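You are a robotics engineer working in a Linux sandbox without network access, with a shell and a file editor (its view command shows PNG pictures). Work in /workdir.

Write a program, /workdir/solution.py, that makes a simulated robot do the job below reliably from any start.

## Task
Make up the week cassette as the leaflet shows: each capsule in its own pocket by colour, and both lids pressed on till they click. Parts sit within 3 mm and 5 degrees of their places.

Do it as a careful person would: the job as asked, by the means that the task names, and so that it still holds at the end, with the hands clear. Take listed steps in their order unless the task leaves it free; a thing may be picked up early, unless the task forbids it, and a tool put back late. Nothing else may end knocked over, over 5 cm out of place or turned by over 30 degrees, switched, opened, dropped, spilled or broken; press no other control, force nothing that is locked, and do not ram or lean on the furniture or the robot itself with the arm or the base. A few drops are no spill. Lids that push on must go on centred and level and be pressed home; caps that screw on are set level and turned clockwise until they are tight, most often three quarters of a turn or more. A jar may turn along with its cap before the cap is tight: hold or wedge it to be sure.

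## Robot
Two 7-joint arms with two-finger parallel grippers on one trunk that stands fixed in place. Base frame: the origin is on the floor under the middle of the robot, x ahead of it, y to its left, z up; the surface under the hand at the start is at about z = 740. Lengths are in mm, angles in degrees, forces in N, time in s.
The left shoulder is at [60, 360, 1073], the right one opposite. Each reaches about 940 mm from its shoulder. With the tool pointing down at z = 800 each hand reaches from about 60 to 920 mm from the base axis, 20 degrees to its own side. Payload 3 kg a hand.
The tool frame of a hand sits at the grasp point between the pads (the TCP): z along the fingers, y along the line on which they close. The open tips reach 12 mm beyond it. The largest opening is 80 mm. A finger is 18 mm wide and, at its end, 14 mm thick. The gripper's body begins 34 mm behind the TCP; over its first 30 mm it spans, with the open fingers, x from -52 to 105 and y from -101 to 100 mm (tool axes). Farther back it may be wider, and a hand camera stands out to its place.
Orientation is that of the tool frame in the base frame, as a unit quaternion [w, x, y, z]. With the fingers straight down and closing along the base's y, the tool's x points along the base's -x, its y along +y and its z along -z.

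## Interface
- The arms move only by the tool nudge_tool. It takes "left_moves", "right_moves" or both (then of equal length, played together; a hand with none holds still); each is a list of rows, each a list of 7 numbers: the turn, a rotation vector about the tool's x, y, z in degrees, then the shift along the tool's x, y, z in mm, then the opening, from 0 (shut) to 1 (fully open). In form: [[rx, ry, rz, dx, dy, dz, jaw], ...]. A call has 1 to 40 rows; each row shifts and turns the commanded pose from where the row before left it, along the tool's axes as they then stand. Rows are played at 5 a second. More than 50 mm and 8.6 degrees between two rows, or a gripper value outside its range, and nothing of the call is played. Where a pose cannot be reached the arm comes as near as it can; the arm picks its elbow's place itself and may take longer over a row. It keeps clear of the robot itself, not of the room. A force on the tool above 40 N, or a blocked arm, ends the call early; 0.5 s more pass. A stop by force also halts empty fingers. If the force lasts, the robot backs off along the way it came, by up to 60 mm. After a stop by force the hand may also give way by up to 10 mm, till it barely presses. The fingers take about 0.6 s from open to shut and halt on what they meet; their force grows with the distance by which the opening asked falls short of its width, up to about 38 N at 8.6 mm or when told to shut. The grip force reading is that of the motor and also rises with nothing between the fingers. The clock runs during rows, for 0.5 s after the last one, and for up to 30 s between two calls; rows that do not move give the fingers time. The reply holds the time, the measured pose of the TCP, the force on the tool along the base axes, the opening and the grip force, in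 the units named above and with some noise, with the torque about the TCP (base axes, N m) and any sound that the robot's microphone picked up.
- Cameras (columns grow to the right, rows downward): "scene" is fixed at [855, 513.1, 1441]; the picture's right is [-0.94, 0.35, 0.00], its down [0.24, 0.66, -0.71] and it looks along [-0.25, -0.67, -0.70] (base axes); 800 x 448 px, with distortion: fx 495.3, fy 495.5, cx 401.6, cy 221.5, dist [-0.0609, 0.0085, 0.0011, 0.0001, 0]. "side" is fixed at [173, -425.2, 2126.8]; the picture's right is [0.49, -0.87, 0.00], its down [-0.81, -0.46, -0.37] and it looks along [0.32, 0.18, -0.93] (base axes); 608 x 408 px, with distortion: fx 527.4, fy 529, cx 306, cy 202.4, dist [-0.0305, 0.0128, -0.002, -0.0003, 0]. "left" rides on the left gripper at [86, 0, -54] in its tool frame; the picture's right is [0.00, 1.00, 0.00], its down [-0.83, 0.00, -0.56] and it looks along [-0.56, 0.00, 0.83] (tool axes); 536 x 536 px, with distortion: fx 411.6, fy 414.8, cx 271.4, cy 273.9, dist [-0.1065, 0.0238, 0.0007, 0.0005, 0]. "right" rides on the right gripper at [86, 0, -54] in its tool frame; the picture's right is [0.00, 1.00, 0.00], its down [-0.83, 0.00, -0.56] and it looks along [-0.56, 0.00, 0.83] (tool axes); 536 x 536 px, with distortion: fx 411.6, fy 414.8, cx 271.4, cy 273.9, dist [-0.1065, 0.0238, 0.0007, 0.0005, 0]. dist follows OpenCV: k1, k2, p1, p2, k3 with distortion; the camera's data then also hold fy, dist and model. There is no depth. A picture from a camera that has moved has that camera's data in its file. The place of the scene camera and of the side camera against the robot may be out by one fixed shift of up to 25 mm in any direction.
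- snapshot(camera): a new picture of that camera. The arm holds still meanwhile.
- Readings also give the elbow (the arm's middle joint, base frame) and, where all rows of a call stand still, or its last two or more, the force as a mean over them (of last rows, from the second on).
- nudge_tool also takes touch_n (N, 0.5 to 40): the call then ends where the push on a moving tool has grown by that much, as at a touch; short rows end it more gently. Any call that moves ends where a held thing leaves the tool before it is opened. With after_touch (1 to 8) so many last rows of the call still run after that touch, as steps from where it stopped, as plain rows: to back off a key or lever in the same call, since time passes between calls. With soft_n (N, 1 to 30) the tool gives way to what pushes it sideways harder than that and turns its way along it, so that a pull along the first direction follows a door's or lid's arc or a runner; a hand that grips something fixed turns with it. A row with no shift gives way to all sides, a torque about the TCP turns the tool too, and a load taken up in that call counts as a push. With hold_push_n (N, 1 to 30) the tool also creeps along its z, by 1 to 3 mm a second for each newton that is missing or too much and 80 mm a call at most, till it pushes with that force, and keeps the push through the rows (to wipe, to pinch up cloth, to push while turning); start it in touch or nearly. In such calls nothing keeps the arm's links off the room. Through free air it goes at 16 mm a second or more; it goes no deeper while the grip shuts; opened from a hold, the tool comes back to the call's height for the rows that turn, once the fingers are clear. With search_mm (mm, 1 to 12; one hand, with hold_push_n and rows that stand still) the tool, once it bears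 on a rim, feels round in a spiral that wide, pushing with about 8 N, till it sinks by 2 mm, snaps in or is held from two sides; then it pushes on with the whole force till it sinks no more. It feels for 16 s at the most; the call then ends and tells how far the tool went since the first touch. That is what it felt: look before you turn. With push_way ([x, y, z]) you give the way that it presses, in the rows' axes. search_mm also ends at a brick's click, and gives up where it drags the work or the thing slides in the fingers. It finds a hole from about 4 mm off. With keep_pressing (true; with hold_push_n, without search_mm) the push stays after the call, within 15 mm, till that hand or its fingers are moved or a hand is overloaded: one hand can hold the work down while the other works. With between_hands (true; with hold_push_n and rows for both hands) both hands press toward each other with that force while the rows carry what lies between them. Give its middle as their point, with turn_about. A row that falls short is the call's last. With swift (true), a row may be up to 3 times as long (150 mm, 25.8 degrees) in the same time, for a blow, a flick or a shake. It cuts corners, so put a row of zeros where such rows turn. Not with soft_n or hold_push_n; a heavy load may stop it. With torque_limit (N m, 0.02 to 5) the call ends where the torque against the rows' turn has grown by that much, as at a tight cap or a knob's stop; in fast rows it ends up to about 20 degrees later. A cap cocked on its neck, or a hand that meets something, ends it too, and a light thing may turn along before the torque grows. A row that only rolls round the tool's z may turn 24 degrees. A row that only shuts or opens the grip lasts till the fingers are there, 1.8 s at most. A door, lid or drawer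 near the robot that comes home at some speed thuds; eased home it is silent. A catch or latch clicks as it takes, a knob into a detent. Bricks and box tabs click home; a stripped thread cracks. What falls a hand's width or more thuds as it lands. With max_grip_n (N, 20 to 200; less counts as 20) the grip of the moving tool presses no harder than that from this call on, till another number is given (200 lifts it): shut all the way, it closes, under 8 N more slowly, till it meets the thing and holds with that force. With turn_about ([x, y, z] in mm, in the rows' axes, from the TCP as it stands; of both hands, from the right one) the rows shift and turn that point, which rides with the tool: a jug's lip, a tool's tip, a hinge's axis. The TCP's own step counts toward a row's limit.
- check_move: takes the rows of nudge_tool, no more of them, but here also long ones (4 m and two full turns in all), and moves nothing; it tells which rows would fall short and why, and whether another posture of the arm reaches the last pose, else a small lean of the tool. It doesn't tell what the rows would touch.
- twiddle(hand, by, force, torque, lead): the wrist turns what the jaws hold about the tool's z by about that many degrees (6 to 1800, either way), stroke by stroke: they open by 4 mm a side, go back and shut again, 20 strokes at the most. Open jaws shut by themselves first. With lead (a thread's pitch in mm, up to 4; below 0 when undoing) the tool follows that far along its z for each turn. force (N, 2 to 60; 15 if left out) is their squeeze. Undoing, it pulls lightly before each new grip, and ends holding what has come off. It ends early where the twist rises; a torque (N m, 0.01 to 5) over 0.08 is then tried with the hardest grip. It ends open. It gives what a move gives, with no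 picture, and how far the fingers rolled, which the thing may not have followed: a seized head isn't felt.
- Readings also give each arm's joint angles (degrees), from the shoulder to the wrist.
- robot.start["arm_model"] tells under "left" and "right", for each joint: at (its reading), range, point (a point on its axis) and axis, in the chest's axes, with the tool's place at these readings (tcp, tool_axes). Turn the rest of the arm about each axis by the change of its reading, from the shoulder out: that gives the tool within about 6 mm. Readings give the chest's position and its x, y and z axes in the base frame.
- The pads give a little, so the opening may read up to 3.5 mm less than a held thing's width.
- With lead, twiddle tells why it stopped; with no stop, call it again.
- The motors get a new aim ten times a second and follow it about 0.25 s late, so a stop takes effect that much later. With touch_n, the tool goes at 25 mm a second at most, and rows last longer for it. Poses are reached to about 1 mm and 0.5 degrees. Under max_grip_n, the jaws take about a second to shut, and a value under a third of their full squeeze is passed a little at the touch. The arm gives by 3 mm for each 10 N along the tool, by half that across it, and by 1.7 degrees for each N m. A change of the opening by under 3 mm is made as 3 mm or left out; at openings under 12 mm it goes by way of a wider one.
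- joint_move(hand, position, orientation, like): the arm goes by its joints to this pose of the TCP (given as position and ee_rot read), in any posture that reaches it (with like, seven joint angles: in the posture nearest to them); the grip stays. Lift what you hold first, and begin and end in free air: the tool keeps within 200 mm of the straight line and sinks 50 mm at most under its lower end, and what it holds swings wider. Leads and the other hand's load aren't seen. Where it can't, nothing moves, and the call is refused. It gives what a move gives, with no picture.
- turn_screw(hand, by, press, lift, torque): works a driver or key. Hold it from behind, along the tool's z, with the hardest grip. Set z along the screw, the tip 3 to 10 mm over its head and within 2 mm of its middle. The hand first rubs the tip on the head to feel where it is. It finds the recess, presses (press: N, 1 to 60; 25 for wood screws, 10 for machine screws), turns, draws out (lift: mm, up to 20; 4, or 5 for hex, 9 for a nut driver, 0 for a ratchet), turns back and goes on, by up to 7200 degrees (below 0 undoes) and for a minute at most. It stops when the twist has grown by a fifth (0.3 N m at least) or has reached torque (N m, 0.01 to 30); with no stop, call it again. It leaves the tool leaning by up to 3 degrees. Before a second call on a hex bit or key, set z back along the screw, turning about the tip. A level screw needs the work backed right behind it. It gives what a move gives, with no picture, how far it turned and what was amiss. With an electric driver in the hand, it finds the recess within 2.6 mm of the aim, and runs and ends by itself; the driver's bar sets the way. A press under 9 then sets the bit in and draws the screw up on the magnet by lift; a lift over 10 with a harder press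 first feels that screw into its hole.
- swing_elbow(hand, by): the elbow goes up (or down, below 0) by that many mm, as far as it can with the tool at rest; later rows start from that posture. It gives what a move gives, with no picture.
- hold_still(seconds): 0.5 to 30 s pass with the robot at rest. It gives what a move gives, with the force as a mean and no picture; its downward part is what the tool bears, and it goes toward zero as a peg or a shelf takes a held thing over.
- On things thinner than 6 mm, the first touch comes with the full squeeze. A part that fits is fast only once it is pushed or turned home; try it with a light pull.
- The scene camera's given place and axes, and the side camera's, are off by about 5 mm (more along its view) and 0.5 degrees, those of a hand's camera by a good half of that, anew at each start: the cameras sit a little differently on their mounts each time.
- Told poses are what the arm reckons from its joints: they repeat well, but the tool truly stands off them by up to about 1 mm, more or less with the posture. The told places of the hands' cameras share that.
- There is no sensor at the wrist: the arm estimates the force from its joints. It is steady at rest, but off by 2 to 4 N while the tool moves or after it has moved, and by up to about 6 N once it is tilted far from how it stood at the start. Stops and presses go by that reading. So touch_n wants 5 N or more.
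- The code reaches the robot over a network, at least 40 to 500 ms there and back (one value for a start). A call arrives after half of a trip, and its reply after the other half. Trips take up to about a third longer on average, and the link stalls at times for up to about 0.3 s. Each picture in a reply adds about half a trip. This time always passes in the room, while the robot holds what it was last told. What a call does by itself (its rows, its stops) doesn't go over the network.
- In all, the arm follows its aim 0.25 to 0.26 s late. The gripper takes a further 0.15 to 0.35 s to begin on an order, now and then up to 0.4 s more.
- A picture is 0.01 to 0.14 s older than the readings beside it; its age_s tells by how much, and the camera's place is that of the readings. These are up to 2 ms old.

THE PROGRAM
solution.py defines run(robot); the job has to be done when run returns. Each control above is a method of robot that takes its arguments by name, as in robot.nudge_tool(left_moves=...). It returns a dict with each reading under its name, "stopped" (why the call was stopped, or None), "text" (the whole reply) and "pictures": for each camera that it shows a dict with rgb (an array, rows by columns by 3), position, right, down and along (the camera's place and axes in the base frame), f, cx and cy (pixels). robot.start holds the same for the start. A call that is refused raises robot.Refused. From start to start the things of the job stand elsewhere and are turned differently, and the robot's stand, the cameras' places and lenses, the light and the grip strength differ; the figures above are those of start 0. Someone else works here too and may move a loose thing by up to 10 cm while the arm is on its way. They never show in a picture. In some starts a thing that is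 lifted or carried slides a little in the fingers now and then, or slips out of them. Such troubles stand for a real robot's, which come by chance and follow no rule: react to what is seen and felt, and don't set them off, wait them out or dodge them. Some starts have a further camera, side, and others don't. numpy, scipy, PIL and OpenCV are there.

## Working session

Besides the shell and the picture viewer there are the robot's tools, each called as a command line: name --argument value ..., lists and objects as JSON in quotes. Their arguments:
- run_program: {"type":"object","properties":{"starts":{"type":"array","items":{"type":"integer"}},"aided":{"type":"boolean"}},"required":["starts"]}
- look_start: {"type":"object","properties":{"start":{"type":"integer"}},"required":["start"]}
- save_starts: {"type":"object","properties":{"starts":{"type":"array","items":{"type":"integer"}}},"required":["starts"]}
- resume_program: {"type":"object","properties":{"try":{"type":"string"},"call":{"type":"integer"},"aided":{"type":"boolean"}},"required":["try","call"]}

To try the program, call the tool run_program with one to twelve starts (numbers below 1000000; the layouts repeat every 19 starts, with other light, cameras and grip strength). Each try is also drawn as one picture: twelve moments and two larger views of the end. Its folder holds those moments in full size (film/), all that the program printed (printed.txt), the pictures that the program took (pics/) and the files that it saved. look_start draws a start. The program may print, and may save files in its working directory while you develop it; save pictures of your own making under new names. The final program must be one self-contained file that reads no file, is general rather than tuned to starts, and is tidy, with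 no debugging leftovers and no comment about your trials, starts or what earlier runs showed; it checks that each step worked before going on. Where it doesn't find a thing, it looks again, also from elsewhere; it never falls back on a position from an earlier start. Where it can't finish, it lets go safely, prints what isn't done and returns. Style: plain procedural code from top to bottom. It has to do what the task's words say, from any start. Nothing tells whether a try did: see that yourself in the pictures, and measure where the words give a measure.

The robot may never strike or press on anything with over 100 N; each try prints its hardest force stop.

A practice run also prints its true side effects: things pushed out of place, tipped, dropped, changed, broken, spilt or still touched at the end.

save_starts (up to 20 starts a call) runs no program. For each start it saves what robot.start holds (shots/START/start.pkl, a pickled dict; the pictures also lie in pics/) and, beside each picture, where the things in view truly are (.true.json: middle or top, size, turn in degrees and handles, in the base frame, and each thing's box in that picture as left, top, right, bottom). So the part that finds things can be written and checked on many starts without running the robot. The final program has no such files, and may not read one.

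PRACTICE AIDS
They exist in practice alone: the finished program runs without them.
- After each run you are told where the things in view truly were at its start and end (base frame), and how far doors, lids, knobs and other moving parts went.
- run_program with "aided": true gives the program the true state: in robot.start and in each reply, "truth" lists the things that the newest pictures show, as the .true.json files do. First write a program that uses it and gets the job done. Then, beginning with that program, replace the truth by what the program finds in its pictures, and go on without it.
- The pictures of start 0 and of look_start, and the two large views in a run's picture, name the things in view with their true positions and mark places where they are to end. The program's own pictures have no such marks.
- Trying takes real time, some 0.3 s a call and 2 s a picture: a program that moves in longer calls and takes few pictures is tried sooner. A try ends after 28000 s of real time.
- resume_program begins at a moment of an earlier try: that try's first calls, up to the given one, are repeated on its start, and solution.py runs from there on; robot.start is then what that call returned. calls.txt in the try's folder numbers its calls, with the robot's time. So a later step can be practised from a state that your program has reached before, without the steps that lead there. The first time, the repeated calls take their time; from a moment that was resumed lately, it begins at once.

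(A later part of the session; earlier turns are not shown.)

```bash
cd /workdir && cat src/e_search.py
```

```text
# ---------------------------------------------------------------- searching the table

def plane_points(area, step, z):
    x, y = np.meshgrid(np.arange(area[0], area[1], step), np.arange(area[2], area[3], step))
    return np.stack([x, y, np.full(x.shape, z)], -1)


def edge_field(views, points, faint):
    """The directions of the edges on a plane, as vectors of twice their angle, blended from all views."""
    field, total = np.zeros(points.shape[:2] + (2,), np.float32), np.full(points.shape[:2], 1e-9, np.float32)
    for view in views:
        pixels = project(view, points)
        flat = cv2.GaussianBlur(np.log(sample(view["rgb"], pixels) + 8), (0, 0), 0.6)
        dx, dy = cv2.Sobel(flat, cv2.CV_32F, 1, 0) / 4, cv2.Sobel(flat, cv2.CV_32F, 0, 1) / 4
        xx, yy, xy = (dx * dx).sum(axis=2), (dy * dy).sum(axis=2), (dx * dy).sum(axis=2)
        weight = cv2.erode(sample(view["free"], pixels, cv2.INTER_NEAREST), np.ones((5, 5), np.uint8))
        weight = weight * (200 / np.linalg.norm(points - view["camera"][:3, 3], axis=2)) ** 6
        field += np.dstack([xx - yy, 2 * xy]) * (weight / (xx + yy + faint ** 2))[..., None]
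        total += weight
    return cv2.GaussianBlur(field / total[..., None], (0, 0), 0.7)


def search(views, outline, z, area, step, turn_step, least, faint=0.2):
    """Level poses at height z at which an outline matches the edges in the views, the best first."""
    points = plane_points(area, step, z)
    field = edge_field(views, points, faint)
    edges = outline(1e5 * UP)
    edges = edges[np.abs(edges[:, 2]) < 8]
    half = int(np.linalg.norm(edges[:, :2], axis=1).max() / step) + 2
    best, yaws = np.zeros(field.shape[:2], np.float32), np.zeros(field.shape[:2])
    for yaw in np.arange(0, 180, turn_step):
        cells = np.round(carry(pose(yaw=yaw), edges[:, :3]) / step).astype(int) + half
        doubled = 2 * (np.arctan2(edges[:, 4], edges[:, 3]) + np.radians(yaw + 90))
        score = 0
        for channel, values in enumerate((np.cos(doubled), np.sin(doubled))):
            kernel = np.zeros((2 * half + 1, 2 * half + 1), np.float32)
            np.add.at(kernel, (cells[:, 1], cells[:, 0]), values / len(edges))
            score = score + cv2.filter2D(field[..., channel], -1, kernel, borderType=cv2.BORDER_CONSTANT)
        yaws[score > best] = yaw
        best = np.maximum(best, score)
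    peaks = np.argwhere((best > least) & (best == cv2.dilate(best, np.ones((9, 9), np.uint8))))
    peaks = sorted(map(tuple, peaks), key=lambda cell: -best[cell])
    return [pose(points[cell], yaws[cell]) for cell in peaks]


def colour_at(views, points):
    """The median colour at some points in space, in the view that shows them best; None if none does."""
    for view in sorted(views, key=lambda view: np.linalg.norm(view["camera"][:3, 3] - points.mean(axis=0))):
        pixels = project(view, points)
        seen = is_free(view, pixels)
        if seen.mean() > 0.5:
            return np.median(sample(view["rgb"], pixels[seen][None])[0], axis=0)
    return None


def find_gain(pictures, mount, opening):
    """The factors that take a camera's colour cast out, from the finger pads, which are a neutral grey."""
    pads = grid(-9, np.outer((1, -1), opening / 2 + np.arange(2, 7)).ravel(), np.arange(-6, 5))
    greys = np.array([colour_at([make_view(picture, np.eye(4), mount)], pads) - 4 for picture in pictures])
    return np.median(greys.mean(axis=1, keepdims=True) / greys, axis=0)


def hue_of(colour, least=0.18):
    """The name of the nearest hue, or "grey" where the colour is not that strong."""
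    red, _, blue = np.log(colour / colour[1])
    if np.hypot(red, blue) < least:
        return "grey"
    return min(HUES, key=lambda name: abs(wrap(HUES[name] - np.degrees(np.arctan2(blue, red)))))


def strip_colour(views, frame):
    """Whose colour a strip or a bay at this pose has: the morning's yellow or the evening's blue."""
    colour = colour_at(views, carry(frame, grid(POCKETS[1:] - 11, (-8, 0, 8), 0)))
    hue = None if colour is None else hue_of(colour, 0.1)
    return hue if hue in ROWS else None


def capsule_colour(colour, ground):
    """The name of a capsule's colour; None for a colour that no capsule has."""
    hue = hue_of(colour)
    if hue == "grey":
        return "black" if colour.mean() < ground.mean() else "white"
    return None if hue in ROWS else hue


def has_tab(view, strip):
    """Whether the end of a strip that lies toward -x in this frame has the tab; None where it is not seen."""
    top = colour_at([view], carry(strip, grid((-78, -77), np.arange(-12, 13, 3), 0)))
    tab, *flanks = [colour_at([view], carry(strip, grid((-86, -85, -84), y + np.arange(-2, 3), -13))) for y in (0, 13, -13)]
    if any(colour is None for colour in (top, tab, *flanks)):
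        return None
    warmth = [np.log(colour[0] / colour[2]) for colour in (top, tab, np.mean(flanks, axis=0))]
    LOG('tab', np.array(warmth))  #DBG
    return abs(warmth[1] - warmth[0]) < abs(warmth[1] - warmth[2]) or (warmth[1] - warmth[2]) / (warmth[0] - warmth[2]) > 0.4


def relief(views, strips):
    """How surely the pockets of strips at these poses lie darker than their rims, from -1 to 1."""
    rims, walls = (np.vstack([rectangle(x, 0, 0, *np.add(POCKET, grow), 4 + grow, 3.0) for x in POCKETS])[:, :3]
                   for grow in (1.3, -1.3))
    steps = []
    for view in views:
        for strip in strips:
            pixels = np.array([project(view, carry(strip, points)) for points in (rims, walls)])
            rim, wall = np.log(sample(view["rgb"], pixels) + 1).mean(axis=2)
            steps += list((rim - wall)[is_free(view, pixels[0]) & is_free(view, pixels[1])])
    return np.clip(5 * np.array(steps), -1, 1).mean() if steps else 0.0


def find_cassette(views, area, seated):
    """The cassette's pose, told from its outline, the colours of its bays and the pockets of the seated strips."""
    def outline(eye):
        return cassette_outline(eye, seated)

    best = (1.2 if seated else 0.8, None)
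    for guess in search(views, cassette_outline, TABLE + CASSETTE_HEIGHT, area, 1.5, 3, 0.2)[:4]:
        for start in (guess, guess @ pose(yaw=180)):
            bays = [strip_colour(views, start @ pose((0, y, 0))) for y in ROWS.values()]
            matches = sum(bay == name for bay, name in zip(bays, ROWS))
            if matches and matches + bays.count(None) == len(ROWS):
                frame, share, _ = fit_outline(views, outline, start, (5, 5, 1, 0.1, 0.1, 3), (5, 3, 2, 1.5))
                merit = share + 0.2 * matches + relief(views, [frame @ seat_of(name) for name in seated])
                DBS.setdefault('cm', []).append((round(merit, 2), frame))  #DBG
                best = max(best, (merit, frame), key=merit_of)
    return best[1]


def sunk(frame, half, height):
    """How far the lowest corner of a box lies under the table's top."""
    return TABLE - carry(frame, grid((-half[0], half[0]), (-half[1], half[1]), -height))[:, 2].min()


def fit_resting(views, outline, guess, half, height):
    """Fit a strip or lid that looks like a level guess, be it flat or leaning on something.  Returns merit and pose."""
    views = [view for view in views if is_free(view, project(view, carry(guess, grid((-40, 0, 40), 0, 0)))).any()]
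    best = (0.0, guess)
    for lean in [(roll, tip) for roll in (0, 12, -12, 24, -24) for tip in (0, 5, -5) if views]:
        sight = min((view["camera"][:3, 3] - guess[:3, 3] for view in views), key=np.linalg.norm)
        tipped = guess @ pose(lean=lean)
        for lift in np.array(FLOORS) + sunk(tipped, half, height):
            if abs(lift) < 9 and best[0] < 0.85:
                start = shifted(tipped, sight * lift / sight[2])
                frame, share, _ = fit_outline(views, outline, start, (3, 3, 2, 4, 2, 3), (4, 2, 1.2, 1))
                merit = share - 0.03 * max(0, sunk(frame, half, height) - 1) - np.linalg.norm(lean_of(frame)) / 400
                best = max(best, (merit, frame), key=merit_of)
    return best


def merit_of(fit):
    return fit[0]


def fit_strip(views, guess):
    return fit_resting(views, strip_outline, guess, STRIP, STRIP_HEIGHT)


def find_strip(views, area, name):
    """The pose of a loose strip that stands on its base, on the table or on something; None if it is not seen."""
    best = (0.55, None)
    for floor in (2, 9, 16, 23):
        guesses = search(views, strip_outline, TABLE + floor + STRIP_HEIGHT, area, 1.5, 3, 0.35)[:20]
        for guess in [guess for guess in guesses if strip_colour(views, guess) == name][:2]:
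            if best[0] < 0.8:
                best = max(best, fit_strip(views, guess), key=merit_of)
    LOG('strip', name, round(best[0], 2), end=' ')  #DBG
    return best[1]


def mottling(views, strip):
    """Above zero if this face of a strip shows pockets, below zero if it is plain, zero if it is not seen."""
    marks = []
    for view in views:
        pixels = project(view, carry(strip, grid(np.arange(-66, 67, 2), 8, 0)))
        seen = is_free(view, pixels)
        if unit(carry(inverse(strip), view["camera"][:3, 3]))[2] > 0.2 and seen.mean() > 0.5:
            shade = np.log(sample(view["rgb"], pixels[seen][None])[0].mean(axis=1))
            marks.append(np.mean(np.abs(shade[4:] - shade[:-4])) - 0.05)
    LOG('mottling', np.array(marks), end=' ')  #DBG
    return np.mean(marks) if marks else 0.0


def find_tipped_strip(views, area, name):
    """The pose of a strip that lies on its side; None if it is not seen."""
    def outline(eye):
        return box_outline(eye, 0, STRIP[0], STRIP_HEIGHT / 2, 4, 2 * STRIP[1])

    for guess in search(views, outline, TABLE + 2 + 2 * STRIP[1], area, 1.5, 3, 0.5)[:8]:
        if strip_colour(views, guess) == name:
            side, share, _ = fit_outline(views, outline, guess, (3, 3, 3, 0.5, 0.5, 3), (4, 2, 1.5))
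            LOG('on side', PS(side), round(share, 2), end=' ')  #DBG
            if share > 0.7:
                faces = [side @ pose(yaw=yaw) @ pose((0, STRIP_HEIGHT / 2, -STRIP[1]), 0, (-90, 0)) for yaw in (0, 180)]
                return max(faces, key=lambda face: mottling(views, face))
    return None


def paleness(views, lid):
    """How much paler a lid's handle is than what lies around it, on the side where that is least; -1 if not grey."""
    xs, ys, z = np.arange(-12, 13, 3), np.arange(-3, 4, 1.5), HANDLE_HEIGHT / 2
    rises, tints = [], []
    for view in views:
        eye = carry(inverse(lid), view["camera"][:3, 3])
        x, y = np.abs(eye[:2]) / eye[2] * z + HANDLE + 2.5
        parts = [grid(xs, ys, z), grid(xs, y, z), grid(xs, -y, z), grid(x, ys, z), grid(-x, ys, z)]
        pixels = [project(view, carry(lid, part)) for part in parts]
        if is_free(view, np.vstack(pixels)).all():
            core, *sides = [np.log(sample(view["rgb"], part[None])[0]) for part in pixels]
            rises.append([core.min(axis=1).mean() - side.min(axis=1).mean() for side in sides])
            tints.append(np.ptp(core, axis=1).mean())
    DBS['tint'] = np.mean(tints) if tints else 9  #DBG
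    return np.mean(rises, axis=0).min() if rises and np.mean(tints) < 0.3 else -1.0


def stark(views):
    """The views with their contrast doubled, which brings out the edges of a clear lid."""
    return [dict(view, rgb=view["rgb"] ** 2 / 100) for view in views]


def fit_lid(views, guess):
    """Merit and pose of a lid; a pale handle adds to its merit."""
    merit, lid = fit_resting(stark(views), lid_outline, guess, LID, LID_HEIGHT)
    return merit + min(paleness(views, lid), 0.15), lid


def find_lids(views, area):
    """Merit and pose of all that looks like a lid."""
    lids = []
    for floor in (2, 9, 16, 23):
        for guess in search(views, lid_outline, TABLE + floor + LID_HEIGHT, area, 1.5, 3, 0.2, 0.04)[:60]:
            known = any(merit > 0.9 and box_distance(lid, LID, guess[:3, 3]) < 10 for merit, lid in lids)
            if not known and paleness(views, guess) > 0.02:
                lids.append(fit_lid(views, guess))
    lids.sort(key=merit_of, reverse=True)
    return [(merit, lid) for index, (merit, lid) in enumerate(lids)
            if merit > 0.45 and all(box_distance(other, LID, lid[:3, 3]) > 10 for _, other in lids[:index])]


def hue_only(views):
    """The views with their shading taken out."""
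    return [dict(view, rgb=100 * view["rgb"] / view["rgb"].mean(axis=2, keepdims=True)) for view in views]


def find_mat(views, area):
    views = hue_only(views)
    for guess in search(views, mat_outline, TABLE + RIM_HEIGHT, area, 2.0, 1.5, 0.3, 0.1)[:1]:
        frame, share, _ = fit_outline(views, mat_outline, guess, (5, 5, 0.1, 0.02, 0.02, 2), (8, 4, 2))
        if share > 0.3:
            return frame
    return None


def judge_capsule(view, frame):
    """The colour of the capsule at this pose and how well it stands out from the ground on its weakest side."""
    rim = capsule_outline(carry(inverse(frame), view["camera"][:3, 3]))[:, :3]
    axis = np.clip(rim, -CAPSULE_CORE, CAPSULE_CORE) * (1, 0, 0)
    inner, outer = (project(view, carry(frame, axis + scale * (rim - axis))) for scale in (0.6, 1.5))
    if not is_free(view, outer).all():
        return None, 0.0
    inside, outside = (sample(view["rgb"], pixels[None])[0] for pixels in (inner, outer))
    colour = np.median(inside, axis=0)
    mottle, contrast = (np.linalg.norm(np.log(part / colour) @ CONTRAST_AXES, axis=1) for part in (inside, outside))
    contrast = contrast.reshape(4, -1)
    sides = np.concatenate([np.median(contrast[:2], axis=1), np.median(contrast[2:, 3:-3], axis=1)])
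    clearness = sides.min() - max(0.1, 0.4 * sides.max(), 1.6 * np.median(mottle))
    return capsule_colour(colour, np.median(outside, axis=0)), clearness


def find_capsules(view, area, z):
    """The capsules that one view shows near height z, each with its pose and its colour."""
    found = []
    for guess in search([view], capsule_outline, z, area, 1.0, 15, 0.4)[:40]:
        frame, share, _ = fit_outline([view], capsule_outline, guess, (3, 3, 0.1, 0.01, 0.1, 15), (3, 2, 1.5))
        colour, clearness = judge_capsule(view, frame)
        if share > 0.6 and colour and clearness > 0:
            found.append((-share * clearness, {"pose": frame, "colour": colour}))
    return apart([capsule for _, capsule in sorted(found, key=lambda pair: pair[0])])


def capsule_skew(view, frame):
    """By how much a capsule is turned from this pose: the turn at which its rounded flanks line up best."""
    patch, yaws, sharpness = plane_points((-9, 9.1, -6.5, 6.6), 0.25, 0), np.arange(-15, 15.1, 0.5), []
    core, inward = np.abs(patch[..., 1]) <= 2, -np.sign(patch[1:-1, :, 1])
    for yaw in yaws:
        colours = sample(view["rgb"], project(view, carry(frame @ pose(yaw=yaw), patch)), cv2.INTER_CUBIC)
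        shade = np.cbrt(colours.clip(1).prod(axis=2))
        rises = np.clip((shade[2:] - shade[:-2]) * inward / shade[core].mean(), 0, 0.2)
        sharpness.append(np.sum(rises.mean(axis=1) ** 2))
    return yaws[np.argmax(sharpness)]


def apart(capsules):
    """The capsules without those that overlap an earlier one."""
    kept = []
    for capsule in capsules:
        if all(np.linalg.norm(capsule["pose"][:2, 3] - other["pose"][:2, 3]) > 8.5 for other in kept):
            kept.append(capsule)
    return kept


def find_sheet(first, second):
    """The leaflet's plane, from two views: origin on the table, x to the reader's right, y up the sheet."""
    sift = cv2.SIFT_create(2500)
    found = [sift.detectAndCompute(np.clip(view["rgb"].mean(axis=2), 0, 255).astype(np.uint8), view["free"])
             for view in (first, second)]
    if min(len(keys) for keys, _ in found) < 40:
        return None
    pairs = [a for a, b in cv2.BFMatcher().knnMatch(found[0][1], found[1][1], k=2) if a.distance < 0.8 * b.distance]
    if len(pairs) < 40:
        return None
    u = rays(first, [found[0][0][pair.queryIdx].pt for pair in pairs])
    v = rays(second, [found[1][0][pair.trainIdx].pt for pair in pairs])
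    base, normal = second["camera"][:3, 3] - first["camera"][:3, 3], np.cross(u, v)
    depth = np.sum(np.cross(base, v) * normal, axis=1) / np.maximum(np.sum(normal * normal, axis=1), 1e-9)
    points = first["camera"][:3, 3] + depth[:, None] * u
    points = points[(np.abs(unit(normal) @ base) < 3) & (depth > 100) & (depth < 700) & (points[:, 2] > TABLE + 30)]
    if len(points) < 30:
        return None
    trios = points[np.random.default_rng(0).integers(len(points), size=(300, 3))]
    normals = np.cross(trios[:, 1] - trios[:, 0], trios[:, 2] - trios[:, 0])
    near = np.abs(np.einsum("tpi,ti->tp", points - trios[:, :1], normals)) < 2 * np.linalg.norm(normals, axis=1)[:, None]
    points = points[near[np.argmax(near.sum(axis=1))]]
    if len(points) < 30:
        return None
    middle = points.mean(axis=0)
    facing = np.linalg.svd(points - middle, full_matrices=False)[2][2]
    facing *= np.sign(facing @ (first["camera"][:3, 3] - middle))
    right = unit(np.cross(UP, facing))
    upward = np.cross(facing, right)
    sheet = pose(middle - upward * (middle[2] - TABLE) / upward[2])
    sheet[:3, :3] = np.column_stack([right, upward, facing])
    return sheet


def read_drawing(views, sheet):
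    """The middle of the sheet's foot, and the colours of both rows from the tab on, as its picture from above shows."""
    flat = []
    for view in views:
        camera = inverse(sheet) @ view["camera"]
        camera[:3, 3] /= DRAWING_SCALE
        flat.append(dict(view, camera=camera))
    for guess in search(flat, drawing_outline, 0, (-480, 480, 0, 420), 1.5, 180, 0.5)[:1]:
        plan = {}
        for name, y in ROWS.items():
            row = guess @ pose((0, y, 0))
            ground = colour_at(flat, carry(row, grid(POCKETS[1:] - 11, (-8, 0, 8), 0)))
            colours = [colour_at(flat, carry(row, grid(x + np.arange(-1, 2), np.arange(-8, 9, 2), 0))) for x in POCKETS]
            if strip_colour(flat, row) != name or any(colour is None for colour in colours):
                return None
            plan[name] = [capsule_colour(colour, 0.78 * ground) for colour in colours]
        if all(None not in row for row in plan.values()):
            return sheet @ pose((guess[0, 3] * DRAWING_SCALE - DRAWING_PLACE, 0, 0)), plan
    return None
```

```bash
cd /workdir && cat src/f_arms.py src/j_run.py src/z_debug.py
```

```text
# ---------------------------------------------------------------- arms

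def hand_pose(work, hand):
    w, x, y, z = work["reading"][hand + "_ee_rot"]
    frame = pose(work["reading"][hand + "_position"])
    frame[:3, :3] = Rotation.from_quat([x, y, z, w]).as_matrix()
    return frame @ TOOL_AXES


def grip_width(work, hand):
    return work["reading"][hand + "_width"]


def outward(work, hand, frame):
    """The level direction from an arm's shoulder to a place."""
    return unit((frame[:3, 3] - work["shoulder"][hand]) * (1, 1, 0))


def easy_yaw(work, hand, frame):
    """The hand's yaw at which its wrist stands in the middle of its range."""
    x, y, _ = outward(work, hand, frame)
    return np.degrees(np.arctan2(y, x)) - 45 * SIDES[hand]


def sheet_gap(work, frame):
    """How far a hand at this pose keeps from the leaflet."""
    if work["sheet"] is None:
        return np.inf
    hull = carry(inverse(work["sheet"]) @ frame, HAND_HULL)
    return np.min(np.maximum(hull[:, 2], np.abs(hull[:, 0]) - SHEET[0] - 4))


def strain(work, hand, frame):
    """How awkward a pose is for an arm: 0 when easy, infinite when out of reach or too near the leaflet."""
    wrist = frame[:3, 3] + 207 * frame[:3, 2] - 88 * outward(work, hand, frame)
    stretch = np.linalg.norm(wrist - work["shoulder"][hand])
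    twist = abs(wrap(yaw_of(frame) - easy_yaw(work, hand, frame)))
    room = sheet_gap(work, frame)
    if stretch > 712 or room < 5:
        return np.inf
    return (max(0, stretch - 685) / 8 + twist / 200 + max(0, twist - 140) ** 2 / 30 + max(0, 25 - room) / 6
            + np.linalg.norm(lean_of(frame)) / 4)


def leanings(work, hand, frame):
    """Ways to tip the fingers outward, which adds reach and takes the hand back from the leaflet."""
    return [angle * np.cross(outward(work, hand, frame), UP)[:2] for angle in (0, 6, 12, 20)]


def play(work, hand, rows, **options):
    """Play rows of turn and shift, with the fingers as they were last told.  Returns why it stopped, or None."""
    rows = [[*map(float, row), work["opening"][hand] / 80] for row in rows]
    if SLIP(work, hand, rows): return work["reading"]["stopped"] or "slip"  #DBG
    for first in range(0, len(rows), 40):
        work["reading"] = work["robot"].nudge_tool(**{hand + "_moves": rows[first:first + 40]}, **options)
        work["heard"] += work["reading"].get("heard") or ""
        if work["reading"].get("heard"): LOG('heard', work["reading"]["heard"])  #DBG
        if work["reading"]["stopped"]:
            LOG('stopped', hand, work["reading"]["stopped"].replace("the force on the tool changed by as much as was asked; the commanded pose now lies on the row's line, as far along as the tool got", "touch")[8:], PS(hand_pose(work, hand)))  #DBG
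            break
    return work["reading"]["stopped"]


def row_between(first, second):
    step = inverse(first @ TOOL_AXES) @ second @ TOOL_AXES
    return [*Rotation.from_matrix(step[:3, :3]).as_rotvec(degrees=True), *step[:3, 3]]


def move(work, hand, *goals, step=35.0):
    """Go through the poses in straight lines, turning the way that the wrist allows and keeping off the leaflet."""
    here = last = hand_pose(work, hand)
    expected = easy_yaw(work, hand, here) + SIDES[hand] * (work["reading"][hand + "_joint angles"][6] + 45)
    yaw = expected + wrap(yaw_of(here) - expected)
    rows = []
    for goal in goals:
        turn, tip = wrap(yaw_of(goal) - yaw), lean_of(goal) - lean_of(here)
        if abs(turn) > 15:
            turn = easy_yaw(work, hand, goal) + wrap(yaw_of(goal) - easy_yaw(work, hand, goal)) - yaw
        shift = goal[:3, 3] - here[:3, 3]
        count = int(max(np.linalg.norm(shift) / step, (abs(turn) + np.linalg.norm(tip)) / 8)) + 1
        for part in np.arange(1, count + 1) / count:
            frame = pose(here[:3, 3] + part * shift, yaw + part * turn, lean_of(here) + part * tip)
            if sheet_gap(work, frame) < 2:
                frame = shifted(frame, (2 - sheet_gap(work, frame)) * work["sheet"][:3, 2])
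            pieces = int(gap(last, frame)[0] / 48) + 1
            rows += [np.divide(row_between(last, frame), pieces)] * pieces
            last = frame
        rows.append([0] * 6)
        here, yaw = goal, yaw + turn
    stopped = play(work, hand, rows)
    if gap(hand_pose(work, hand), goals[-1])[0] > 4: LOG('off goal', hand, PS(goals[-1]), PS(hand_pose(work, hand)), work["reading"][hand + "_joint angles"])  #DBG
    return not stopped


def settle(work, hand, goal, within):
    """Correct the hand's pose till it is within so many mm of the goal.  Tells whether it came near."""
    for _ in range(4):
        distance, angle = gap(hand_pose(work, hand), goal)
        if distance < within and angle < 0.6 * within:
            return True
        if not move(work, hand, goal):
            return False
    distance, angle = gap(hand_pose(work, hand), goal)
    LOG('settle', round(distance, 2), round(angle, 2))  #DBG
    return distance < within + 1.5 and angle < within + 0.5


def raised(frame, height):
    return shifted(frame, height * UP)


def rise(work, hand, z):
    """Go straight up to that height, if the hand is lower."""
    here = hand_pose(work, hand)
    return here[2, 3] > z - 2 or move(work, hand, raised(here, z - here[2, 3]), step=15.0)


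def is_contorted(work, hand):
    return abs(work["reading"][hand + "_joint angles"][2]) > 45


def travel(work, hand, goal):
    """Take an empty hand to a pose by way of a height at which it passes over everything."""
    if work["busy"] not in (hand, None):
        park(work, work["busy"])
    if is_contorted(work, hand):
        park(work, hand)
    work["busy"] = hand
    rise(work, hand, TABLE + 70)
    if goal[2, 3] < TABLE + 70:
        return move(work, hand, raised(goal, TABLE + 70 - goal[2, 3]), goal)
    return move(work, hand, goal)


def park(work, hand):
    """Take an arm out of the way, and there back to its usual posture if it has drifted from that."""
    place = (540, 520 * SIDES[hand], TABLE + 210)
    rise(work, hand, TABLE + 130)
    move(work, hand, pose(place))
    work["busy"] = None
    if is_contorted(work, hand):
        LOG('CONTORTED', work["reading"][hand + "_joint angles"])  #DBG
        like = [angle * SIDES[hand] ** (joint + 1) for joint, angle in enumerate(RESTING_JOINTS)]
        work["reading"] = work["robot"].joint_move(hand=hand, position=list(place), orientation=[0, 0, 1, 0], like=like)
        LOG('now', work["reading"][hand + "_joint angles"], work["reading"]["stopped"])  #DBG


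def lower(work, hand, depth, careful, force=8, way=-UP):
    """Go down by depth, the last part of it slowly, and stop at a touch.  Tells whether there was one."""
    down = (hand_pose(work, hand) @ TOOL_AXES)[:3, :3].T @ way
    rows = []
    for length, step in ((depth - careful, 4.0), (min(depth, careful), 1.3)):
        count = int(np.ceil(max(length, 0) / step))
        rows += [[0, 0, 0, *(down * length / max(count, 1))]] * count
    return bool(rows) and bool(play(work, hand, rows, touch_n=force))


def creep(work, hand, shift, step=0.5, **options):
    """Shift the hand slowly along the base axes from where it was last told to be.  Returns why it stopped, or None."""
    count = int(np.linalg.norm(shift) / step) + 1
    row = [0, 0, 0, *((hand_pose(work, hand) @ TOOL_AXES)[:3, :3].T @ shift / count)]
    return play(work, hand, [row] * count, **options)


def touch_down(work, hand, seat):
    """Lower a held part toward where the hand is at the seat pose.  Returns how far above that it stops."""
    creep(work, hand, (seat[2, 3] - 5 - hand_pose(work, hand)[2, 3]) * UP, 0.6, touch_n=7)
    LOG('lowered', PS(inverse(seat) @ hand_pose(work, hand)), work["reading"][hand + "_force"], JOLT(work))  #DBG
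    return hand_pose(work, hand)[2, 3] - seat[2, 3]


def set_fingers(work, hand, opening):
    work["opening"][hand] = opening
    play(work, hand, [[0] * 6] * 3, max_grip_n=GRIP_FORCE)
    return grip_width(work, hand)


def look(work, hand, picture=None):
    """A view from a hand's camera, of a new picture unless one is given."""
    picture = picture or work["robot"].snapshot(camera=hand)["pictures"][hand]
    view = make_view(picture, camera_pose(picture) @ inverse(work["told"][hand]), work["mount"][hand], work["gain"][hand])
    KEEP(work, hand, picture, view)  #DBG
    return dict(hiding_fingers(view, grip_width(work, hand)), whole=view["free"])


# ---------------------------------------------------------------- the job

def make_up(work):
    """Do the leaflet's steps in their order.  Returns what is left undone."""
    for round_number in range(3):
        if take_stock(work, round_number):
            break
    if work["plan"] is None or work["cassette"] is None or work["mat"] is None:
        return ["anything: the leaflet, the cassette or the mat was not found"]
    for name in ROWS:
        LOG('=== strip', name, work["reading"]["time_s"])  #DBG
        if not seat_strip(work, name):
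            return [f"the {name} strip and all steps after it"]
    pockets = [(name, index) for name in ROWS for index in range(len(POCKETS))]
    for _ in range(2):
        for name, index in pockets:
            LOG('=== pocket', name, index, work["reading"]["time_s"])  #DBG
            fill_pocket(work, name, index)
        check_pockets(work)
        if len(work["filled"]) == len(pockets):
            break
    undone = [f"{name} pocket {index + 1}" for name, index in pockets
              if work["filled"].get((name, index)) != work["plan"][name][index]]
    if undone:
        return undone + ["the lids"]
    LOG('=== lids', work["reading"]["time_s"])  #DBG
    undone = [f"the {name} lid" for name in ROWS if not close_strip(work, name)]
    FINAL(work)  #DBG
    return undone


def run(robot):
    start = robot.start
    chest = np.array(start["chest position"])
    work = {"robot": robot, "reading": start, "busy": None, "opening": dict.fromkeys(SIDES, 80.0),
            "shoulder": {hand: chest + start["arm_model"][hand]["point"][0] for hand in SIDES},
            "told": {}, "mount": {}, "gain": {}, "sheet": None, "plan": None, "cassette": None, "mat": None,
            "strips": {}, "lids": [], "capsules": [], "misses": [], "doubts": [], "heard": "",
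            "seated": set(), "filled": {}, "closed": set()}
    HOOK(work)  #DBG
    try:
        park(work, "right")
        undone = make_up(work)
    except robot.Refused as refusal:
        undone = [f"the rest, after a refused move ({refusal})"]
    for hand in SIDES:
        if work["opening"][hand] == 0 and grip_width(work, hand) > 3:
            lower(work, hand, hand_pose(work, hand)[2, 3] - TABLE - FINGER_TIP, 30)
            let_go(work, hand)
        park(work, hand)
    print("Not done: " + ", ".join(undone) if undone else "The cassette is made up and both lids have clicked.")
import pickle  #DBG
np.set_printoptions(suppress=True, precision=2, linewidth=170)  #DBG
DBS = {'n': 0, 'truth': []}  #DBG
def LOG(*a, end='\n'): print(*a, end=end, file=open('log.txt', 'a'))  #DBG
def PS(T): return 'None' if T is None else '(%.1f %.1f %.1f y%.1f l%.1f,%.1f)' % (*T[:3, 3], yaw_of(T), *lean_of(T))  #DBG
def HOOK(work):  #DBG
    robot = work['robot']; snap = robot.snapshot  #DBG
    def snapshot(**k):  #DBG
        r = snap(**k); DBS['truth'] = r.get('truth') or []; return r  #DBG
    import types; work['robot'] = types.SimpleNamespace(snapshot=snapshot, nudge_tool=robot.nudge_tool, Refused=robot.Refused, start=robot.start, joint_move=robot.joint_move)  #DBG
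def TRUE(work, name, T):  #DBG
    c = [t for t in DBS['truth'] if name in t['name']]  #DBG
    if not c: return ''  #DBG
    t = min(c, key=lambda t: np.linalg.norm(np.array(t['centre'][:2]) - T[:2, 3]))  #DBG
    return 'T[%d %d %d y%d t%d]' % (*t['centre'], t['yaw'], t['tilt'])  #DBG
def KEEP(work, hand, picture, view):  #DBG
    DBS['n'] += 1; LOG('   #%d' % DBS['n'], end=' '); DBS['j'] = work['reading'][hand + '_joint angles']  #DBG
    state = {k: work[k] for k in ('cassette', 'mat', 'strips', 'lids', 'seated', 'sheet', 'mount', 'told', 'filled', 'capsules', 'closed', 'opening', 'misses', 'doubts', 'plan', 'gain')}  #DBG
    with open('views.pkl', 'ab') as f: pickle.dump(dict(n=DBS['n'], joints=DBS['j'], hand=hand, H=view['hand'], width=grip_width(work, hand), truth=DBS['truth'], state=state, pic={k: v for k, v in picture.items() if k != 'rgb'}, png=cv2.imencode('.png', np.asarray(picture['rgb']))[1]), f)  #DBG
def REL(work, pocket):  #DBG
    c = [t for t in DBS['truth'] if 'capsule' in t['name'] and np.linalg.norm(np.array(t['centre'][:2]) - pocket[:2, 3]) < 11]; k = [t for t in DBS['truth'] if 'cassette' in t['name']]  #DBG
    if not c or not k: return 'R[]'  #DBG
    p = carry(inverse(pocket), c[0]['centre']); return 'R[%.1f %.1f z%d yaw %d]' % (p[0], p[1], c[0]['centre'][2], wrap(c[0]['yaw'] - k[0]['yaw'] - 90, 180))  #DBG
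def FINAL(work):  #DBG
    for name in ROWS:  #DBG
        seat = work["cassette"] @ seat_of(name); work["opening"]["right"] = 80  #DBG
        travel(work, "right", easiest(work, "right", seat @ pose((0, 0, 76), 90))); v = look(work, "right")  #DBG
        f, share, _ = fit_outline([v], lid_outline, raised(seat, LID_SEAT), (2, 2, 3, 1, 3, 2), (3, 2, 1)); LOG('final lid', name, PS(inverse(seat) @ f), round(share, 2))  #DBG
SLIPS = dict(strip=0, lid=0, capsule=0)  #DBG
def SLIP(work, hand, rows):  #DBG
    w = grip_width(work, hand); kind = 'strip' if 35 < w < 40 else 'lid' if 10.5 < w < 13 else 'capsule' if 7 < w < 10 else None  #DBG
    length = sum(np.linalg.norm(r[3:6]) for r in rows)  #DBG
    rng = DBS.setdefault('rng', np.random.default_rng(int(abs(work['robot'].start['left_position'][0]) * 10)))  #DBG
    if work['opening'][hand] or not kind or length < 35 or rng.random() >= SLIPS[kind] or DBS.get(kind, 0) >= SLIPS.get('most', 2): return False  #DBG
    DBS[kind] = DBS.get(kind, 0) + 1; k = min(int(rng.integers(max(1, len(rows) - 3), len(rows) + 2) if rng.random() < .5 else rng.integers(1, len(rows) + 1)), 36)  #DBG
    rows = (rows + [[0] * 7] * 4)[:k + 3]; rows = [r[:6] + [(w + 6) / 80 if i >= k - 2 else 0] for i, r in enumerate(rows)]  #DBG
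    work['robot'].nudge_tool(**{hand + '_moves': rows}); work['reading'] = work['robot'].nudge_tool(**{hand + '_moves': [[0] * 7] * 3})  #DBG
    LOG('FAKE SLIP', kind, PS(hand_pose(work, hand)), grip_width(work, hand)); return True  #DBG
def JOLT(work):  #DBG
    T = work['reading'].get('truth') or []; c = [t for t in T if 'cassette' in t['name']]  #DBG
    if not c: return ''  #DBG
    F = pose(c[0]['centre'], c[0]['yaw']); out = {}  #DBG
    for t in T:  #DBG
        p = carry(inverse(F), t['centre'])  #DBG
        if 'capsule' in t['name'] and abs(p[1]) < 40: out[('M' if p[1] > 0 else 'E') + str(int(round(p[0] / 22)) + 3)] = int(wrap(t['yaw'] - c[0]['yaw'] - 90, 180))  #DBG
    old = DBS.get('caps', {}); DBS['caps'] = out  #DBG
    return ' '.join('JOLT %s:%d>%d' % (k, old[k], v) for k, v in out.items() if k in old and abs(v - old[k]) > 1)  #DBG
```

```bash
cd /workdir && cat src/i_caps.py; ls runs | tail -30
```

```text
# ---------------------------------------------------------------- capsules

def capsule_distance(frame, points):
    """How far points lie from a capsule's skin, seen from above."""
    return box_distance(frame, (CAPSULE_CORE, 0), points) - CAPSULE_RADIUS


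def ground_height(work, points, skip, margin=1.4):
    """The height of the highest thing at or right beside each point; the capsule skip is left out."""
    height = np.full(points.shape[:-1], TABLE)
    if work["mat"] is not None:
        distance = box_distance(work["mat"], np.subtract(MAT, 10), points) - 10
        height[distance < margin] = TABLE + RIM_HEIGHT
        height[distance < -RIM_WIDTH - margin] = TABLE + MAT_FLOOR
    boxes = footprints(work) + [(work["cassette"] @ seat_of(name), STRIP) for name in work["seated"]]
    boxes += [(raised(lid, HANDLE_HEIGHT), HANDLE) for lid in work["lids"]]
    for frame, half in boxes:
        height = np.maximum(height, np.where(box_distance(frame, half, points) < margin, frame[2, 3], 0))
    low, high = points.reshape(-1, 3).min(axis=0) - 20, points.reshape(-1, 3).max(axis=0) + 20
    for other in work["capsules"]:
        if other is not skip and np.all((low < other["pose"][:3, 3])[:2] & (other["pose"][:3, 3] < high)[:2]):
            near = capsule_distance(other["pose"], points) < margin + 1
            height = np.maximum(height, np.where(near, other["pose"][2, 3] + CAPSULE_RADIUS, 0))
    return height


def finger_soles(shut, opening):
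    """Points of the fingers' ends on their way between two openings, in the frame of the hand."""
    reach = np.linspace(shut / 2, opening / 2 + FINGER_THICKNESS, 9)
    return grid(np.linspace(-0.5, 0.5, 5) * FINGER_WIDTH, np.concatenate([reach, -reach]), -FINGER_TIP)


def plan_grasp(work, hand, capsule, near_yaw=None):
    """The best way to take a capsule past the rim and its neighbours: by its sides and deep, where there is room.

    Returns its cost, the hand's pose, the opening and how far the tips reach under the capsule's middle.
    """
    centre, options = capsule["pose"][:3, 3], []
    misses = [yaw_of(miss) for other, miss in work["misses"] if other == hand and np.linalg.norm(miss[:2, 3] - centre[:2]) < 12]
    along_walls = [wrap(yaw_of(work[key]) + side - yaw_of(capsule["pose"]), 180) for key in ("mat", "cassette") for side in (0, 90)]
    for turn in [*range(-75, 105, 15), *along_walls]:
        extent = 2 * (CAPSULE_RADIUS + CAPSULE_CORE * abs(np.sin(np.radians(turn))))
        for yaw in yaw_of(capsule["pose"]) + turn + np.array([0, 180]):
            if near_yaw is not None and abs(wrap(yaw - near_yaw)) > 20:
                continue
            base_cost = np.interp(abs(turn), range(0, 105, 15), TURN_COSTS)
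            base_cost += sum(2 + 3 * (abs(wrap(miss - yaw, 180)) < 35) for miss in misses)
            for lean in leanings(work, hand, capsule["pose"]):
                frame = pose(centre, yaw, lean) @ pose((0, 0, FINGER_TIP))
                cost = base_cost + strain(work, hand, raised(frame, -3))
                for play_room in (4.5, 2.5) if cost < np.inf else ():
                    shifts = grid((0, 3, -3, 6, -6, 7.3, -7.3), (0, play_room - 2, 2 - play_room), 0)
                    opening = extent + 2 * play_room
                    soles = carry(frame, finger_soles(extent, opening) + shifts[:, None])
                    options.append((cost + (4.5 - play_room) / 2, frame, opening, shifts, soles))
    if not options:
        return np.inf, None, 0, 0
    soles = np.array([option[4] for option in options])
    clearance = 0.6 - 0.4 * min(len(misses), 2)
    depths = np.minimum((soles[..., 2] - ground_height(work, soles, capsule)).min(axis=2) - clearance, 3.8)
    costs = np.array([cost + shifts[:, 0] ** 2 / 12 + np.abs(shifts[:, 1]) / 3 for cost, _, _, shifts, _ in options])
    costs += np.minimum(2.5 * (3.8 - depths) ** 2, 10 - depths) + 20 * np.minimum(depths, 0) ** 2
    best, place = np.unravel_index(np.argmin(costs), costs.shape)
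    _, frame, opening, shifts, _ = options[best]
    depth = depths[best, place]
    return costs[best, place], frame @ pose(shifts[place] - depth * UP), opening, depth


def plan_release(work, hand, held, place, yaws):
    """The cost and the pose of a hand that holds the capsule over a place, along one of the yaws, tips just clear."""
    options = []
    for yaw in yaws:
        for lean in leanings(work, hand, place):
            frame = pose((0, 0, 0), yaw - yaw_of(held), lean)
            lowest = carry(frame, finger_soles(0, 34))[:, 2].min()
            frame[:3, 3] = place[:3, 3] - carry(frame, held[:3, 3]) * (1, 1, 0) - lowest * UP
            options.append((strain(work, hand, frame), frame))
    return min(options, key=lambda option: option[0])


def pocket_pose(work, name, index):
    return work["cassette"] @ seat_of(name) @ pose((POCKETS[index], 0, 0), 90)


def plan_filling(work, hand, held, name, index):
    pocket = raised(pocket_pose(work, name, index), 1.5)
    return plan_release(work, hand, held, pocket, yaw_of(pocket) + np.array([0, 180]))


def forget(work, capsule):
    work["capsules"] = [other for other in work["capsules"] if other is not capsule]


def close_in_on(work, hand, capsule):
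    """Bring the hand over a capsule, looking twice on the way.  Returns the capsule as seen from there, or None."""
    work["opening"][hand] = 40
    if not travel(work, hand, raised(plan_grasp(work, hand, capsule)[1], 70)):
        return None
    first = look(work, hand)
    note_capsules(work, [without_sheet(work, first)])
    alike = [other for other in work["capsules"] if other["colour"] == capsule["colour"]
             and np.linalg.norm(other["pose"][:2, 3] - capsule["pose"][:2, 3]) < 12]
    capsule = alike[0] if alike else capsule
    work["capsules"] = apart([capsule] + work["capsules"])
    _, grasp, work["opening"][hand], _ = plan_grasp(work, hand, capsule)
    if grasp is None or not move(work, hand, raised(grasp, 70), raised(grasp, 24)):
        return None
    second = look(work, hand)
    starts = [capsule["pose"] @ pose(shift) for shift in grid((0, 3, -3), (0, 3, -3), 0)]
    frame, share, _ = best_fit([first, second], capsule_outline, starts, (3, 3, 1, 0.01, 3, 8), (3, 1.5, 1), 0.85)
    LOG('capsule', hand, capsule["colour"], PS(frame), round(share, 2), TRUE(work, 'capsule', frame), '' if alike else 'UNSEEN')  #DBG
    if share < 0.7 or not alike and judge_capsule(second, frame)[0] != capsule["colour"]:
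        forget(work, capsule)
        return None
    if abs(frame[2, 3] - capsule["pose"][2, 3]) < 1.8:
        frame = pose((*frame[:2, 3], capsule["pose"][2, 3]), yaw_of(frame))
        frame, _, _ = fit_outline([second], capsule_outline, frame, (3, 3, 0.01, 0.01, 0.01, 8), (2, 1.5, 1))
    capsule["pose"] = frame
    return capsule


def pick_capsule(work, hand, capsule):
    """Take up the capsule under the hand.  Returns its pose in the hand, or None."""
    _, grasp, opening, depth = plan_grasp(work, hand, capsule, yaw_of(hand_pose(work, hand)))
    if grasp is None:
        return None
    LOG('  grasp', PS(inverse(capsule["pose"]) @ grasp), 'open', round(opening, 1), 'depth', round(depth, 1))  #DBG
    work["opening"][hand] = opening
    if not move(work, hand, raised(grasp, 13)) or not settle(work, hand, raised(grasp, 13), 0.7):
        return None
    touched = lower(work, hand, hand_pose(work, hand)[2, 3] - grasp[2, 3], 5)
    if not touched and 0.4 < hand_pose(work, hand)[2, 3] - grasp[2, 3] < 1.6:
        lower(work, hand, hand_pose(work, hand)[2, 3] - grasp[2, 3], 5)
    held = inverse(hand_pose(work, hand)) @ capsule["pose"]
    LOG('  held', PS(held), end=' ')  #DBG
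    if hand_pose(work, hand)[2, 3] > grasp[2, 3] + 1.5:
        LOG('STOPPED HIGH')  #DBG
        return None
    set_fingers(work, hand, 0)
    LOG(grip_width(work, hand))  #DBG
    if not (holds_capsule(work, hand) and rise(work, hand, max(TABLE + 55, grasp[2, 3] + 20)) and holds_capsule(work, hand)):
        set_fingers(work, hand, opening)
        return None
    forget(work, capsule)
    yaw = 0.0 if grip_width(work, hand) < 13 else wrap(yaw_of(held), 180)
    return pose((held[0, 3], 0, held[2, 3]), yaw, lean_of(held))


def holds_capsule(work, hand):
    return work["opening"][hand] == 0 and 6.5 < grip_width(work, hand) < 27


def let_go(work, hand):
    set_fingers(work, hand, grip_width(work, hand) + 9)


def free_place(work, hand, half):
    """The nearest flat and free place of that half size that both arms reach with ease."""
    spots = grid(np.arange(430, 700, 10), np.arange(-120, 200, 10), 0)
    around = ground_height(work, spots[:, None] + grid(*[np.arange(-size, size + 1, 4) for size in half], 0), None, 3.0)
    reach = np.max([np.linalg.norm((spots - shoulder)[:, :2], axis=1) for shoulder in work["shoulder"].values()], axis=0)
    costs = np.linalg.norm((spots - hand_pose(work, hand)[:3, 3])[:, :2], axis=1) + 10 * np.maximum(reach - 735, 0)
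    best = np.argmin(costs + 1e4 * (np.ptp(around, axis=1) > 0) + 1e4 * (around[:, 0] > TABLE + MAT_FLOOR))
    return pose(spots[best] + around[best, 0] * UP)


def lay_down(work, hand, held, colour):
    """Lay the held capsule on a free place.  Tells whether it got there."""
    place = free_place(work, hand, (32, 32))
    _, goal = plan_release(work, hand, held, place, np.arange(-20, 21, 10))
    goal = raised(goal, max(0.9, place[2, 3] + CAPSULE_RADIUS + 0.2 - (goal @ held)[2, 3]))
    move(work, hand, *way_round(work, hand, raised(goal, TABLE + 55 - goal[2, 3])), raised(goal, 13))
    arrived = holds_capsule(work, hand)
    if arrived:
        lower(work, hand, hand_pose(work, hand)[2, 3] - goal[2, 3], 5)
        frame = hand_pose(work, hand) @ held
        work["capsules"].append({"pose": pose((*frame[:2, 3], place[2, 3] + CAPSULE_RADIUS), yaw_of(frame)),
                                 "colour": colour})
    let_go(work, hand)
    rise(work, hand, TABLE + 70)
    return arrived


def way_round(work, hand, goal):
    """The shortest way to a pose that keeps a capsule from passing over the cassette, as far as that can be done."""
    x, y, z = carry(inverse(work["cassette"]), goal[:3, 3])
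    end, side = np.add(CASSETTE, 16) * (1, np.sign(y))
    detours = [[], [(x, side)]]
    for sign in (1, -1):
        detours += [[(sign * end, side)], [(sign * end, side), (x, side)], [(sign * end, -side), (sign * end, side)],
                    [(sign * end, -side), (sign * end, side), (x, side)]]
    options = []
    for detour in detours:
        way = [shifted(goal, carry(work["cassette"], (*point, z)) - goal[:3, 3]) for point in detour] + [goal]
        corners = np.array([frame[:3, 3] for frame in [hand_pose(work, hand)] + way])
        points = np.linspace(corners[:-1], corners[1:], 50)
        risk = 1 + 15 * (box_distance(work["cassette"], CASSETTE, points) < 10)
        length = np.sum(risk.mean(axis=0) * np.linalg.norm(np.diff(corners, axis=0), axis=1))
        options.append((length + 40 * sum(strain(work, hand, frame) for frame in way[:-1]), way))
    return min(options, key=lambda option: option[0])[1]


def drop_in(work, hand, held, name, index):
    """Carry the held capsule to its pocket and let it go there."""
    for attempt in range(3):
        cost, goal = plan_filling(work, hand, held, name, index)
        if cost == np.inf or not move(work, hand, *way_round(work, hand, raised(goal, 22))) or not holds_capsule(work, hand):
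            return
        view = look(work, hand)
        if not track_cassette(work, [hiding(view, carry(view["hand"] @ held, grid((-16, 16), (-6, 6), (-6, 6))))]):
            return
        frame, share, _ = fit_outline([from_hand(dict(view, free=view["whole"]))], capsule_outline, held,
                                      (3, 0.3, 0.7, 0.01, 3, 3), (3.5, 2, 1))
        LOG('  in hand', PS(frame), round(share, 2))  #DBG
        if share < 0.7 or np.linalg.norm(lean_of(frame)) > 20:
            return
        held = frame
        cost, goal = plan_filling(work, hand, held, name, index)
        if cost == np.inf or not move(work, hand, raised(goal, 7)):
            return
        if settle(work, hand, raised(goal, 7), 0.9) and holds_capsule(work, hand):
            lower(work, hand, hand_pose(work, hand)[2, 3] - goal[2, 3], 4)
            let_go(work, hand)
            return


def view_pocket(work, hand, name, index):
    """A close view of a pocket, with the cassette's place brought up to date; None if the cassette is not found."""
    for attempt in range(3):
        pocket = pocket_pose(work, name, index)
        stands = [pocket @ pose(yaw=yaw) @ pose((ahead, 0, height), 0, (0, tip))
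                  for ahead, height, tip in ((35, 40, 0), (15, 55, 0), (0, 76, 0), (-15, 55, -15)) for yaw in (0, 180)]
        travel(work, hand, min(stands, key=lambda stand: strain(work, hand, stand) + stand[2, 3] / 15))
        view = look(work, hand)
        if track_cassette(work, [view]):
            return view
        if not find_cassette_again(work, hand):
            break
    return None


def pocket_content(work, view, name, index):
    """The colour of the capsule that lies in a pocket, "empty", or None where that is not clear."""
    pocket = pocket_pose(work, name, index)
    inside = colour_at([view], carry(pocket, grid(np.arange(-6, 7, 2), (-2, -1, 0, 1, 2), CAPSULE_SEAT + 2)))
    ground = colour_at([view], carry(pocket, grid(np.arange(-10, 11, 4), (-11, 11), 0)))
    if inside is None or ground is None:
        return None
    LOG('  pocket', name, index, np.log(inside / inside[1]), round(np.log(inside.mean() / ground.mean()), 2), capsule_colour(inside, 0.78 * ground), REL(work, pocket))  #DBG
    return "empty" if hue_of(inside) == name else capsule_colour(inside, 0.78 * ground)


def lies_well(work, view, name, index):
    """Whether the capsule in a pocket lies straight, with its far end on the floor and not up on the rim."""
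    pocket = pocket_pose(work, name, index)
    far = -np.sign(carry(inverse(pocket), view["camera"][:3, 3])[0])
    end = colour_at([view], carry(pocket, grid(far * np.arange(7, 10), (-1.5, 0, 1.5), CAPSULE_SEAT)))
    rim = [colour_at([view], carry(pocket, grid(far * 16, y + np.arange(-1, 1.1, 0.5), 0))) for y in range(-6, 7, 3)]
    if end is not None and hue_of(end) == name or any(colour is not None and hue_of(colour) != name for colour in rim):
        LOG('  skew NOT FLAT', REL(work, pocket))  #DBG
        return False
    frame, _, _ = fit_outline([view], capsule_outline, raised(pocket, CAPSULE_SEAT), (2, 1, 0.1, 0.01, 0.01, 0.01), (3, 1.5, 1))
    LOG('  skew', capsule_skew(view, frame), PS(inverse(pocket) @ frame), REL(work, pocket))  #DBG
    return abs(capsule_skew(view, frame)) < 2.5


def plan_stroke(work, hand, name, index):
    """A pose in which an edge of the shut fingers lies along a pocket's capsule, and the way across it from there."""
    options = []
    for yaw in (0, 180):
        pocket = pocket_pose(work, name, index) @ pose(yaw=yaw)
        for side in (1, -1):
            frame = pocket @ pose((0, 6.5 * side, -3), 0, (-20 * side, 0)) @ pose((0, -FINGER_THICKNESS * side, FINGER_TIP))
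            options.append((strain(work, hand, frame), frame, -side * pocket[:3, 1]))
    return min(options, key=lambda option: option[0])


def straighten(work, name, index):
    """Roll a capsule that lies askew against its pocket's side till it lies straight."""
    hand = min(SIDES, key=lambda hand: plan_stroke(work, hand, name, index)[0] + 2 * (hand != work["busy"]))
    for stroke in range(6):
        view = view_pocket(work, hand, name, index)
        cost, frame, across = plan_stroke(work, hand, name, index)
        if view is None or cost == np.inf or lies_well(work, view, name, index):
            return
        set_fingers(work, hand, 0)
        if travel(work, hand, raised(frame, 12)) and settle(work, hand, raised(frame, 12), 0.5):
            lower(work, hand, 13.5, 10, 14)
            LOG('  stroke', hand, PS(inverse(frame) @ hand_pose(work, hand)), round(hand_pose(work, hand)[2, 3] - frame[2, 3], 1), work["reading"][hand + "_force"], end=' ')  #DBG
            axes = (hand_pose(work, hand) @ TOOL_AXES)[:3, :3].T
            play(work, hand, [[0, 0, 0, *(axes @ step)] for step in [-UP] + [across] * 6])
            LOG('->', round(hand_pose(work, hand)[2, 3] - frame[2, 3], 1), work["reading"][hand + "_force"])  #DBG
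        rise(work, hand, TABLE + 70)
        work["opening"][hand] = 18


def choose_capsule(work, name, index):
    """The hand and the capsule to go on with, and whether that hand also reaches the pocket."""
    filling = {hand: plan_filling(work, hand, pose((0, 0, -9)), name, index)[0] for hand in SIDES}
    options = []
    for capsule in work["capsules"]:
        if capsule["colour"] == work["plan"][name][index]:
            for hand in SIDES:
                direct = filling[hand] <= max(5, min(filling.values()))
                cost = plan_grasp(work, hand, capsule)[0] + (filling[hand] if direct else 12) + 2 * (hand != work["busy"])
                cost += max(0, box_distance(work["mat"], MAT, capsule["pose"][:3, 3]) - 150) / 5
                if cost < np.inf:
                    options.append((cost, hand, capsule, direct))
    return min(options, key=lambda option: option[0])[1:] if options else None


def bring_capsule(work, name, index):
    """Take a capsule of the pocket's colour there, or to a place from which that is easier.  False after a mishap."""
    choice = choose_capsule(work, name, index)
    if choice is None:
        return False
    hand, capsule, direct = choice
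    place = capsule["pose"][:3, 3]
    capsule = close_in_on(work, hand, capsule)
    held = None if capsule is None else pick_capsule(work, hand, capsule)
    if held is None:
        work["misses"].append((hand, pose(place, yaw_of(hand_pose(work, hand)))))
        return False
    if not direct or FINGER_TIP + held[2, 3] < 2 or grip_width(work, hand) > 13:
        return lay_down(work, hand, held, capsule["colour"])
    drop_in(work, hand, held, name, index)
    if holds_capsule(work, hand):
        lay_down(work, hand, held, capsule["colour"])
        return False
    view = view_pocket(work, hand, name, index)
    content = None if view is None else pocket_content(work, view, name, index)
    if content in ("empty", None):
        return False
    work["filled"][name, index] = content
    if not lies_well(work, view, name, index):
        straighten(work, name, index)
    return True


def fill_pocket(work, name, index):
    """Go on till a capsule lies in the pocket; after each mishap the whole table is looked over anew."""
    mishaps = 0
    for attempt in range(20):
        if (name, index) in work["filled"] or mishaps > 7:
            break
        if not bring_capsule(work, name, index):
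            LOG('MISHAP')  #DBG
            mishaps += 1
            take_stock(work, mishaps)
            check_pockets(work)


def check_pockets(work):
    """Look into all pockets and note what lies in them."""
    hand = min(SIDES, key=lambda hand: plan_filling(work, hand, pose((0, 0, -9)), "morning", 3)[0])
    work["opening"][hand] = 80
    for name in ROWS:
        for middle, indices in ((1, (0, 1, 2)), (4, (3, 4, 5, 6))):
            view = view_pocket(work, hand, name, middle)
            for index in indices if view is not None else ():
                content = pocket_content(work, view, name, index)
                if content == "empty":
                    work["filled"].pop((name, index), None)
                elif content:
                    work["filled"][name, index] = content
024_start55
024_start56
024_start58
025_start50
026_start50
027_start50
028_start50
029_start50
030_start50
031_start53
032_start59
032_start60
032_start61
032_start62
032_start63
032_start64
032_start65
032_start66
032_start67
032_start68
033_start21
034_start21
035_start69
035_start70
035_start71
035_start72
035_start73
035_start74
035_start75
035_start76
```

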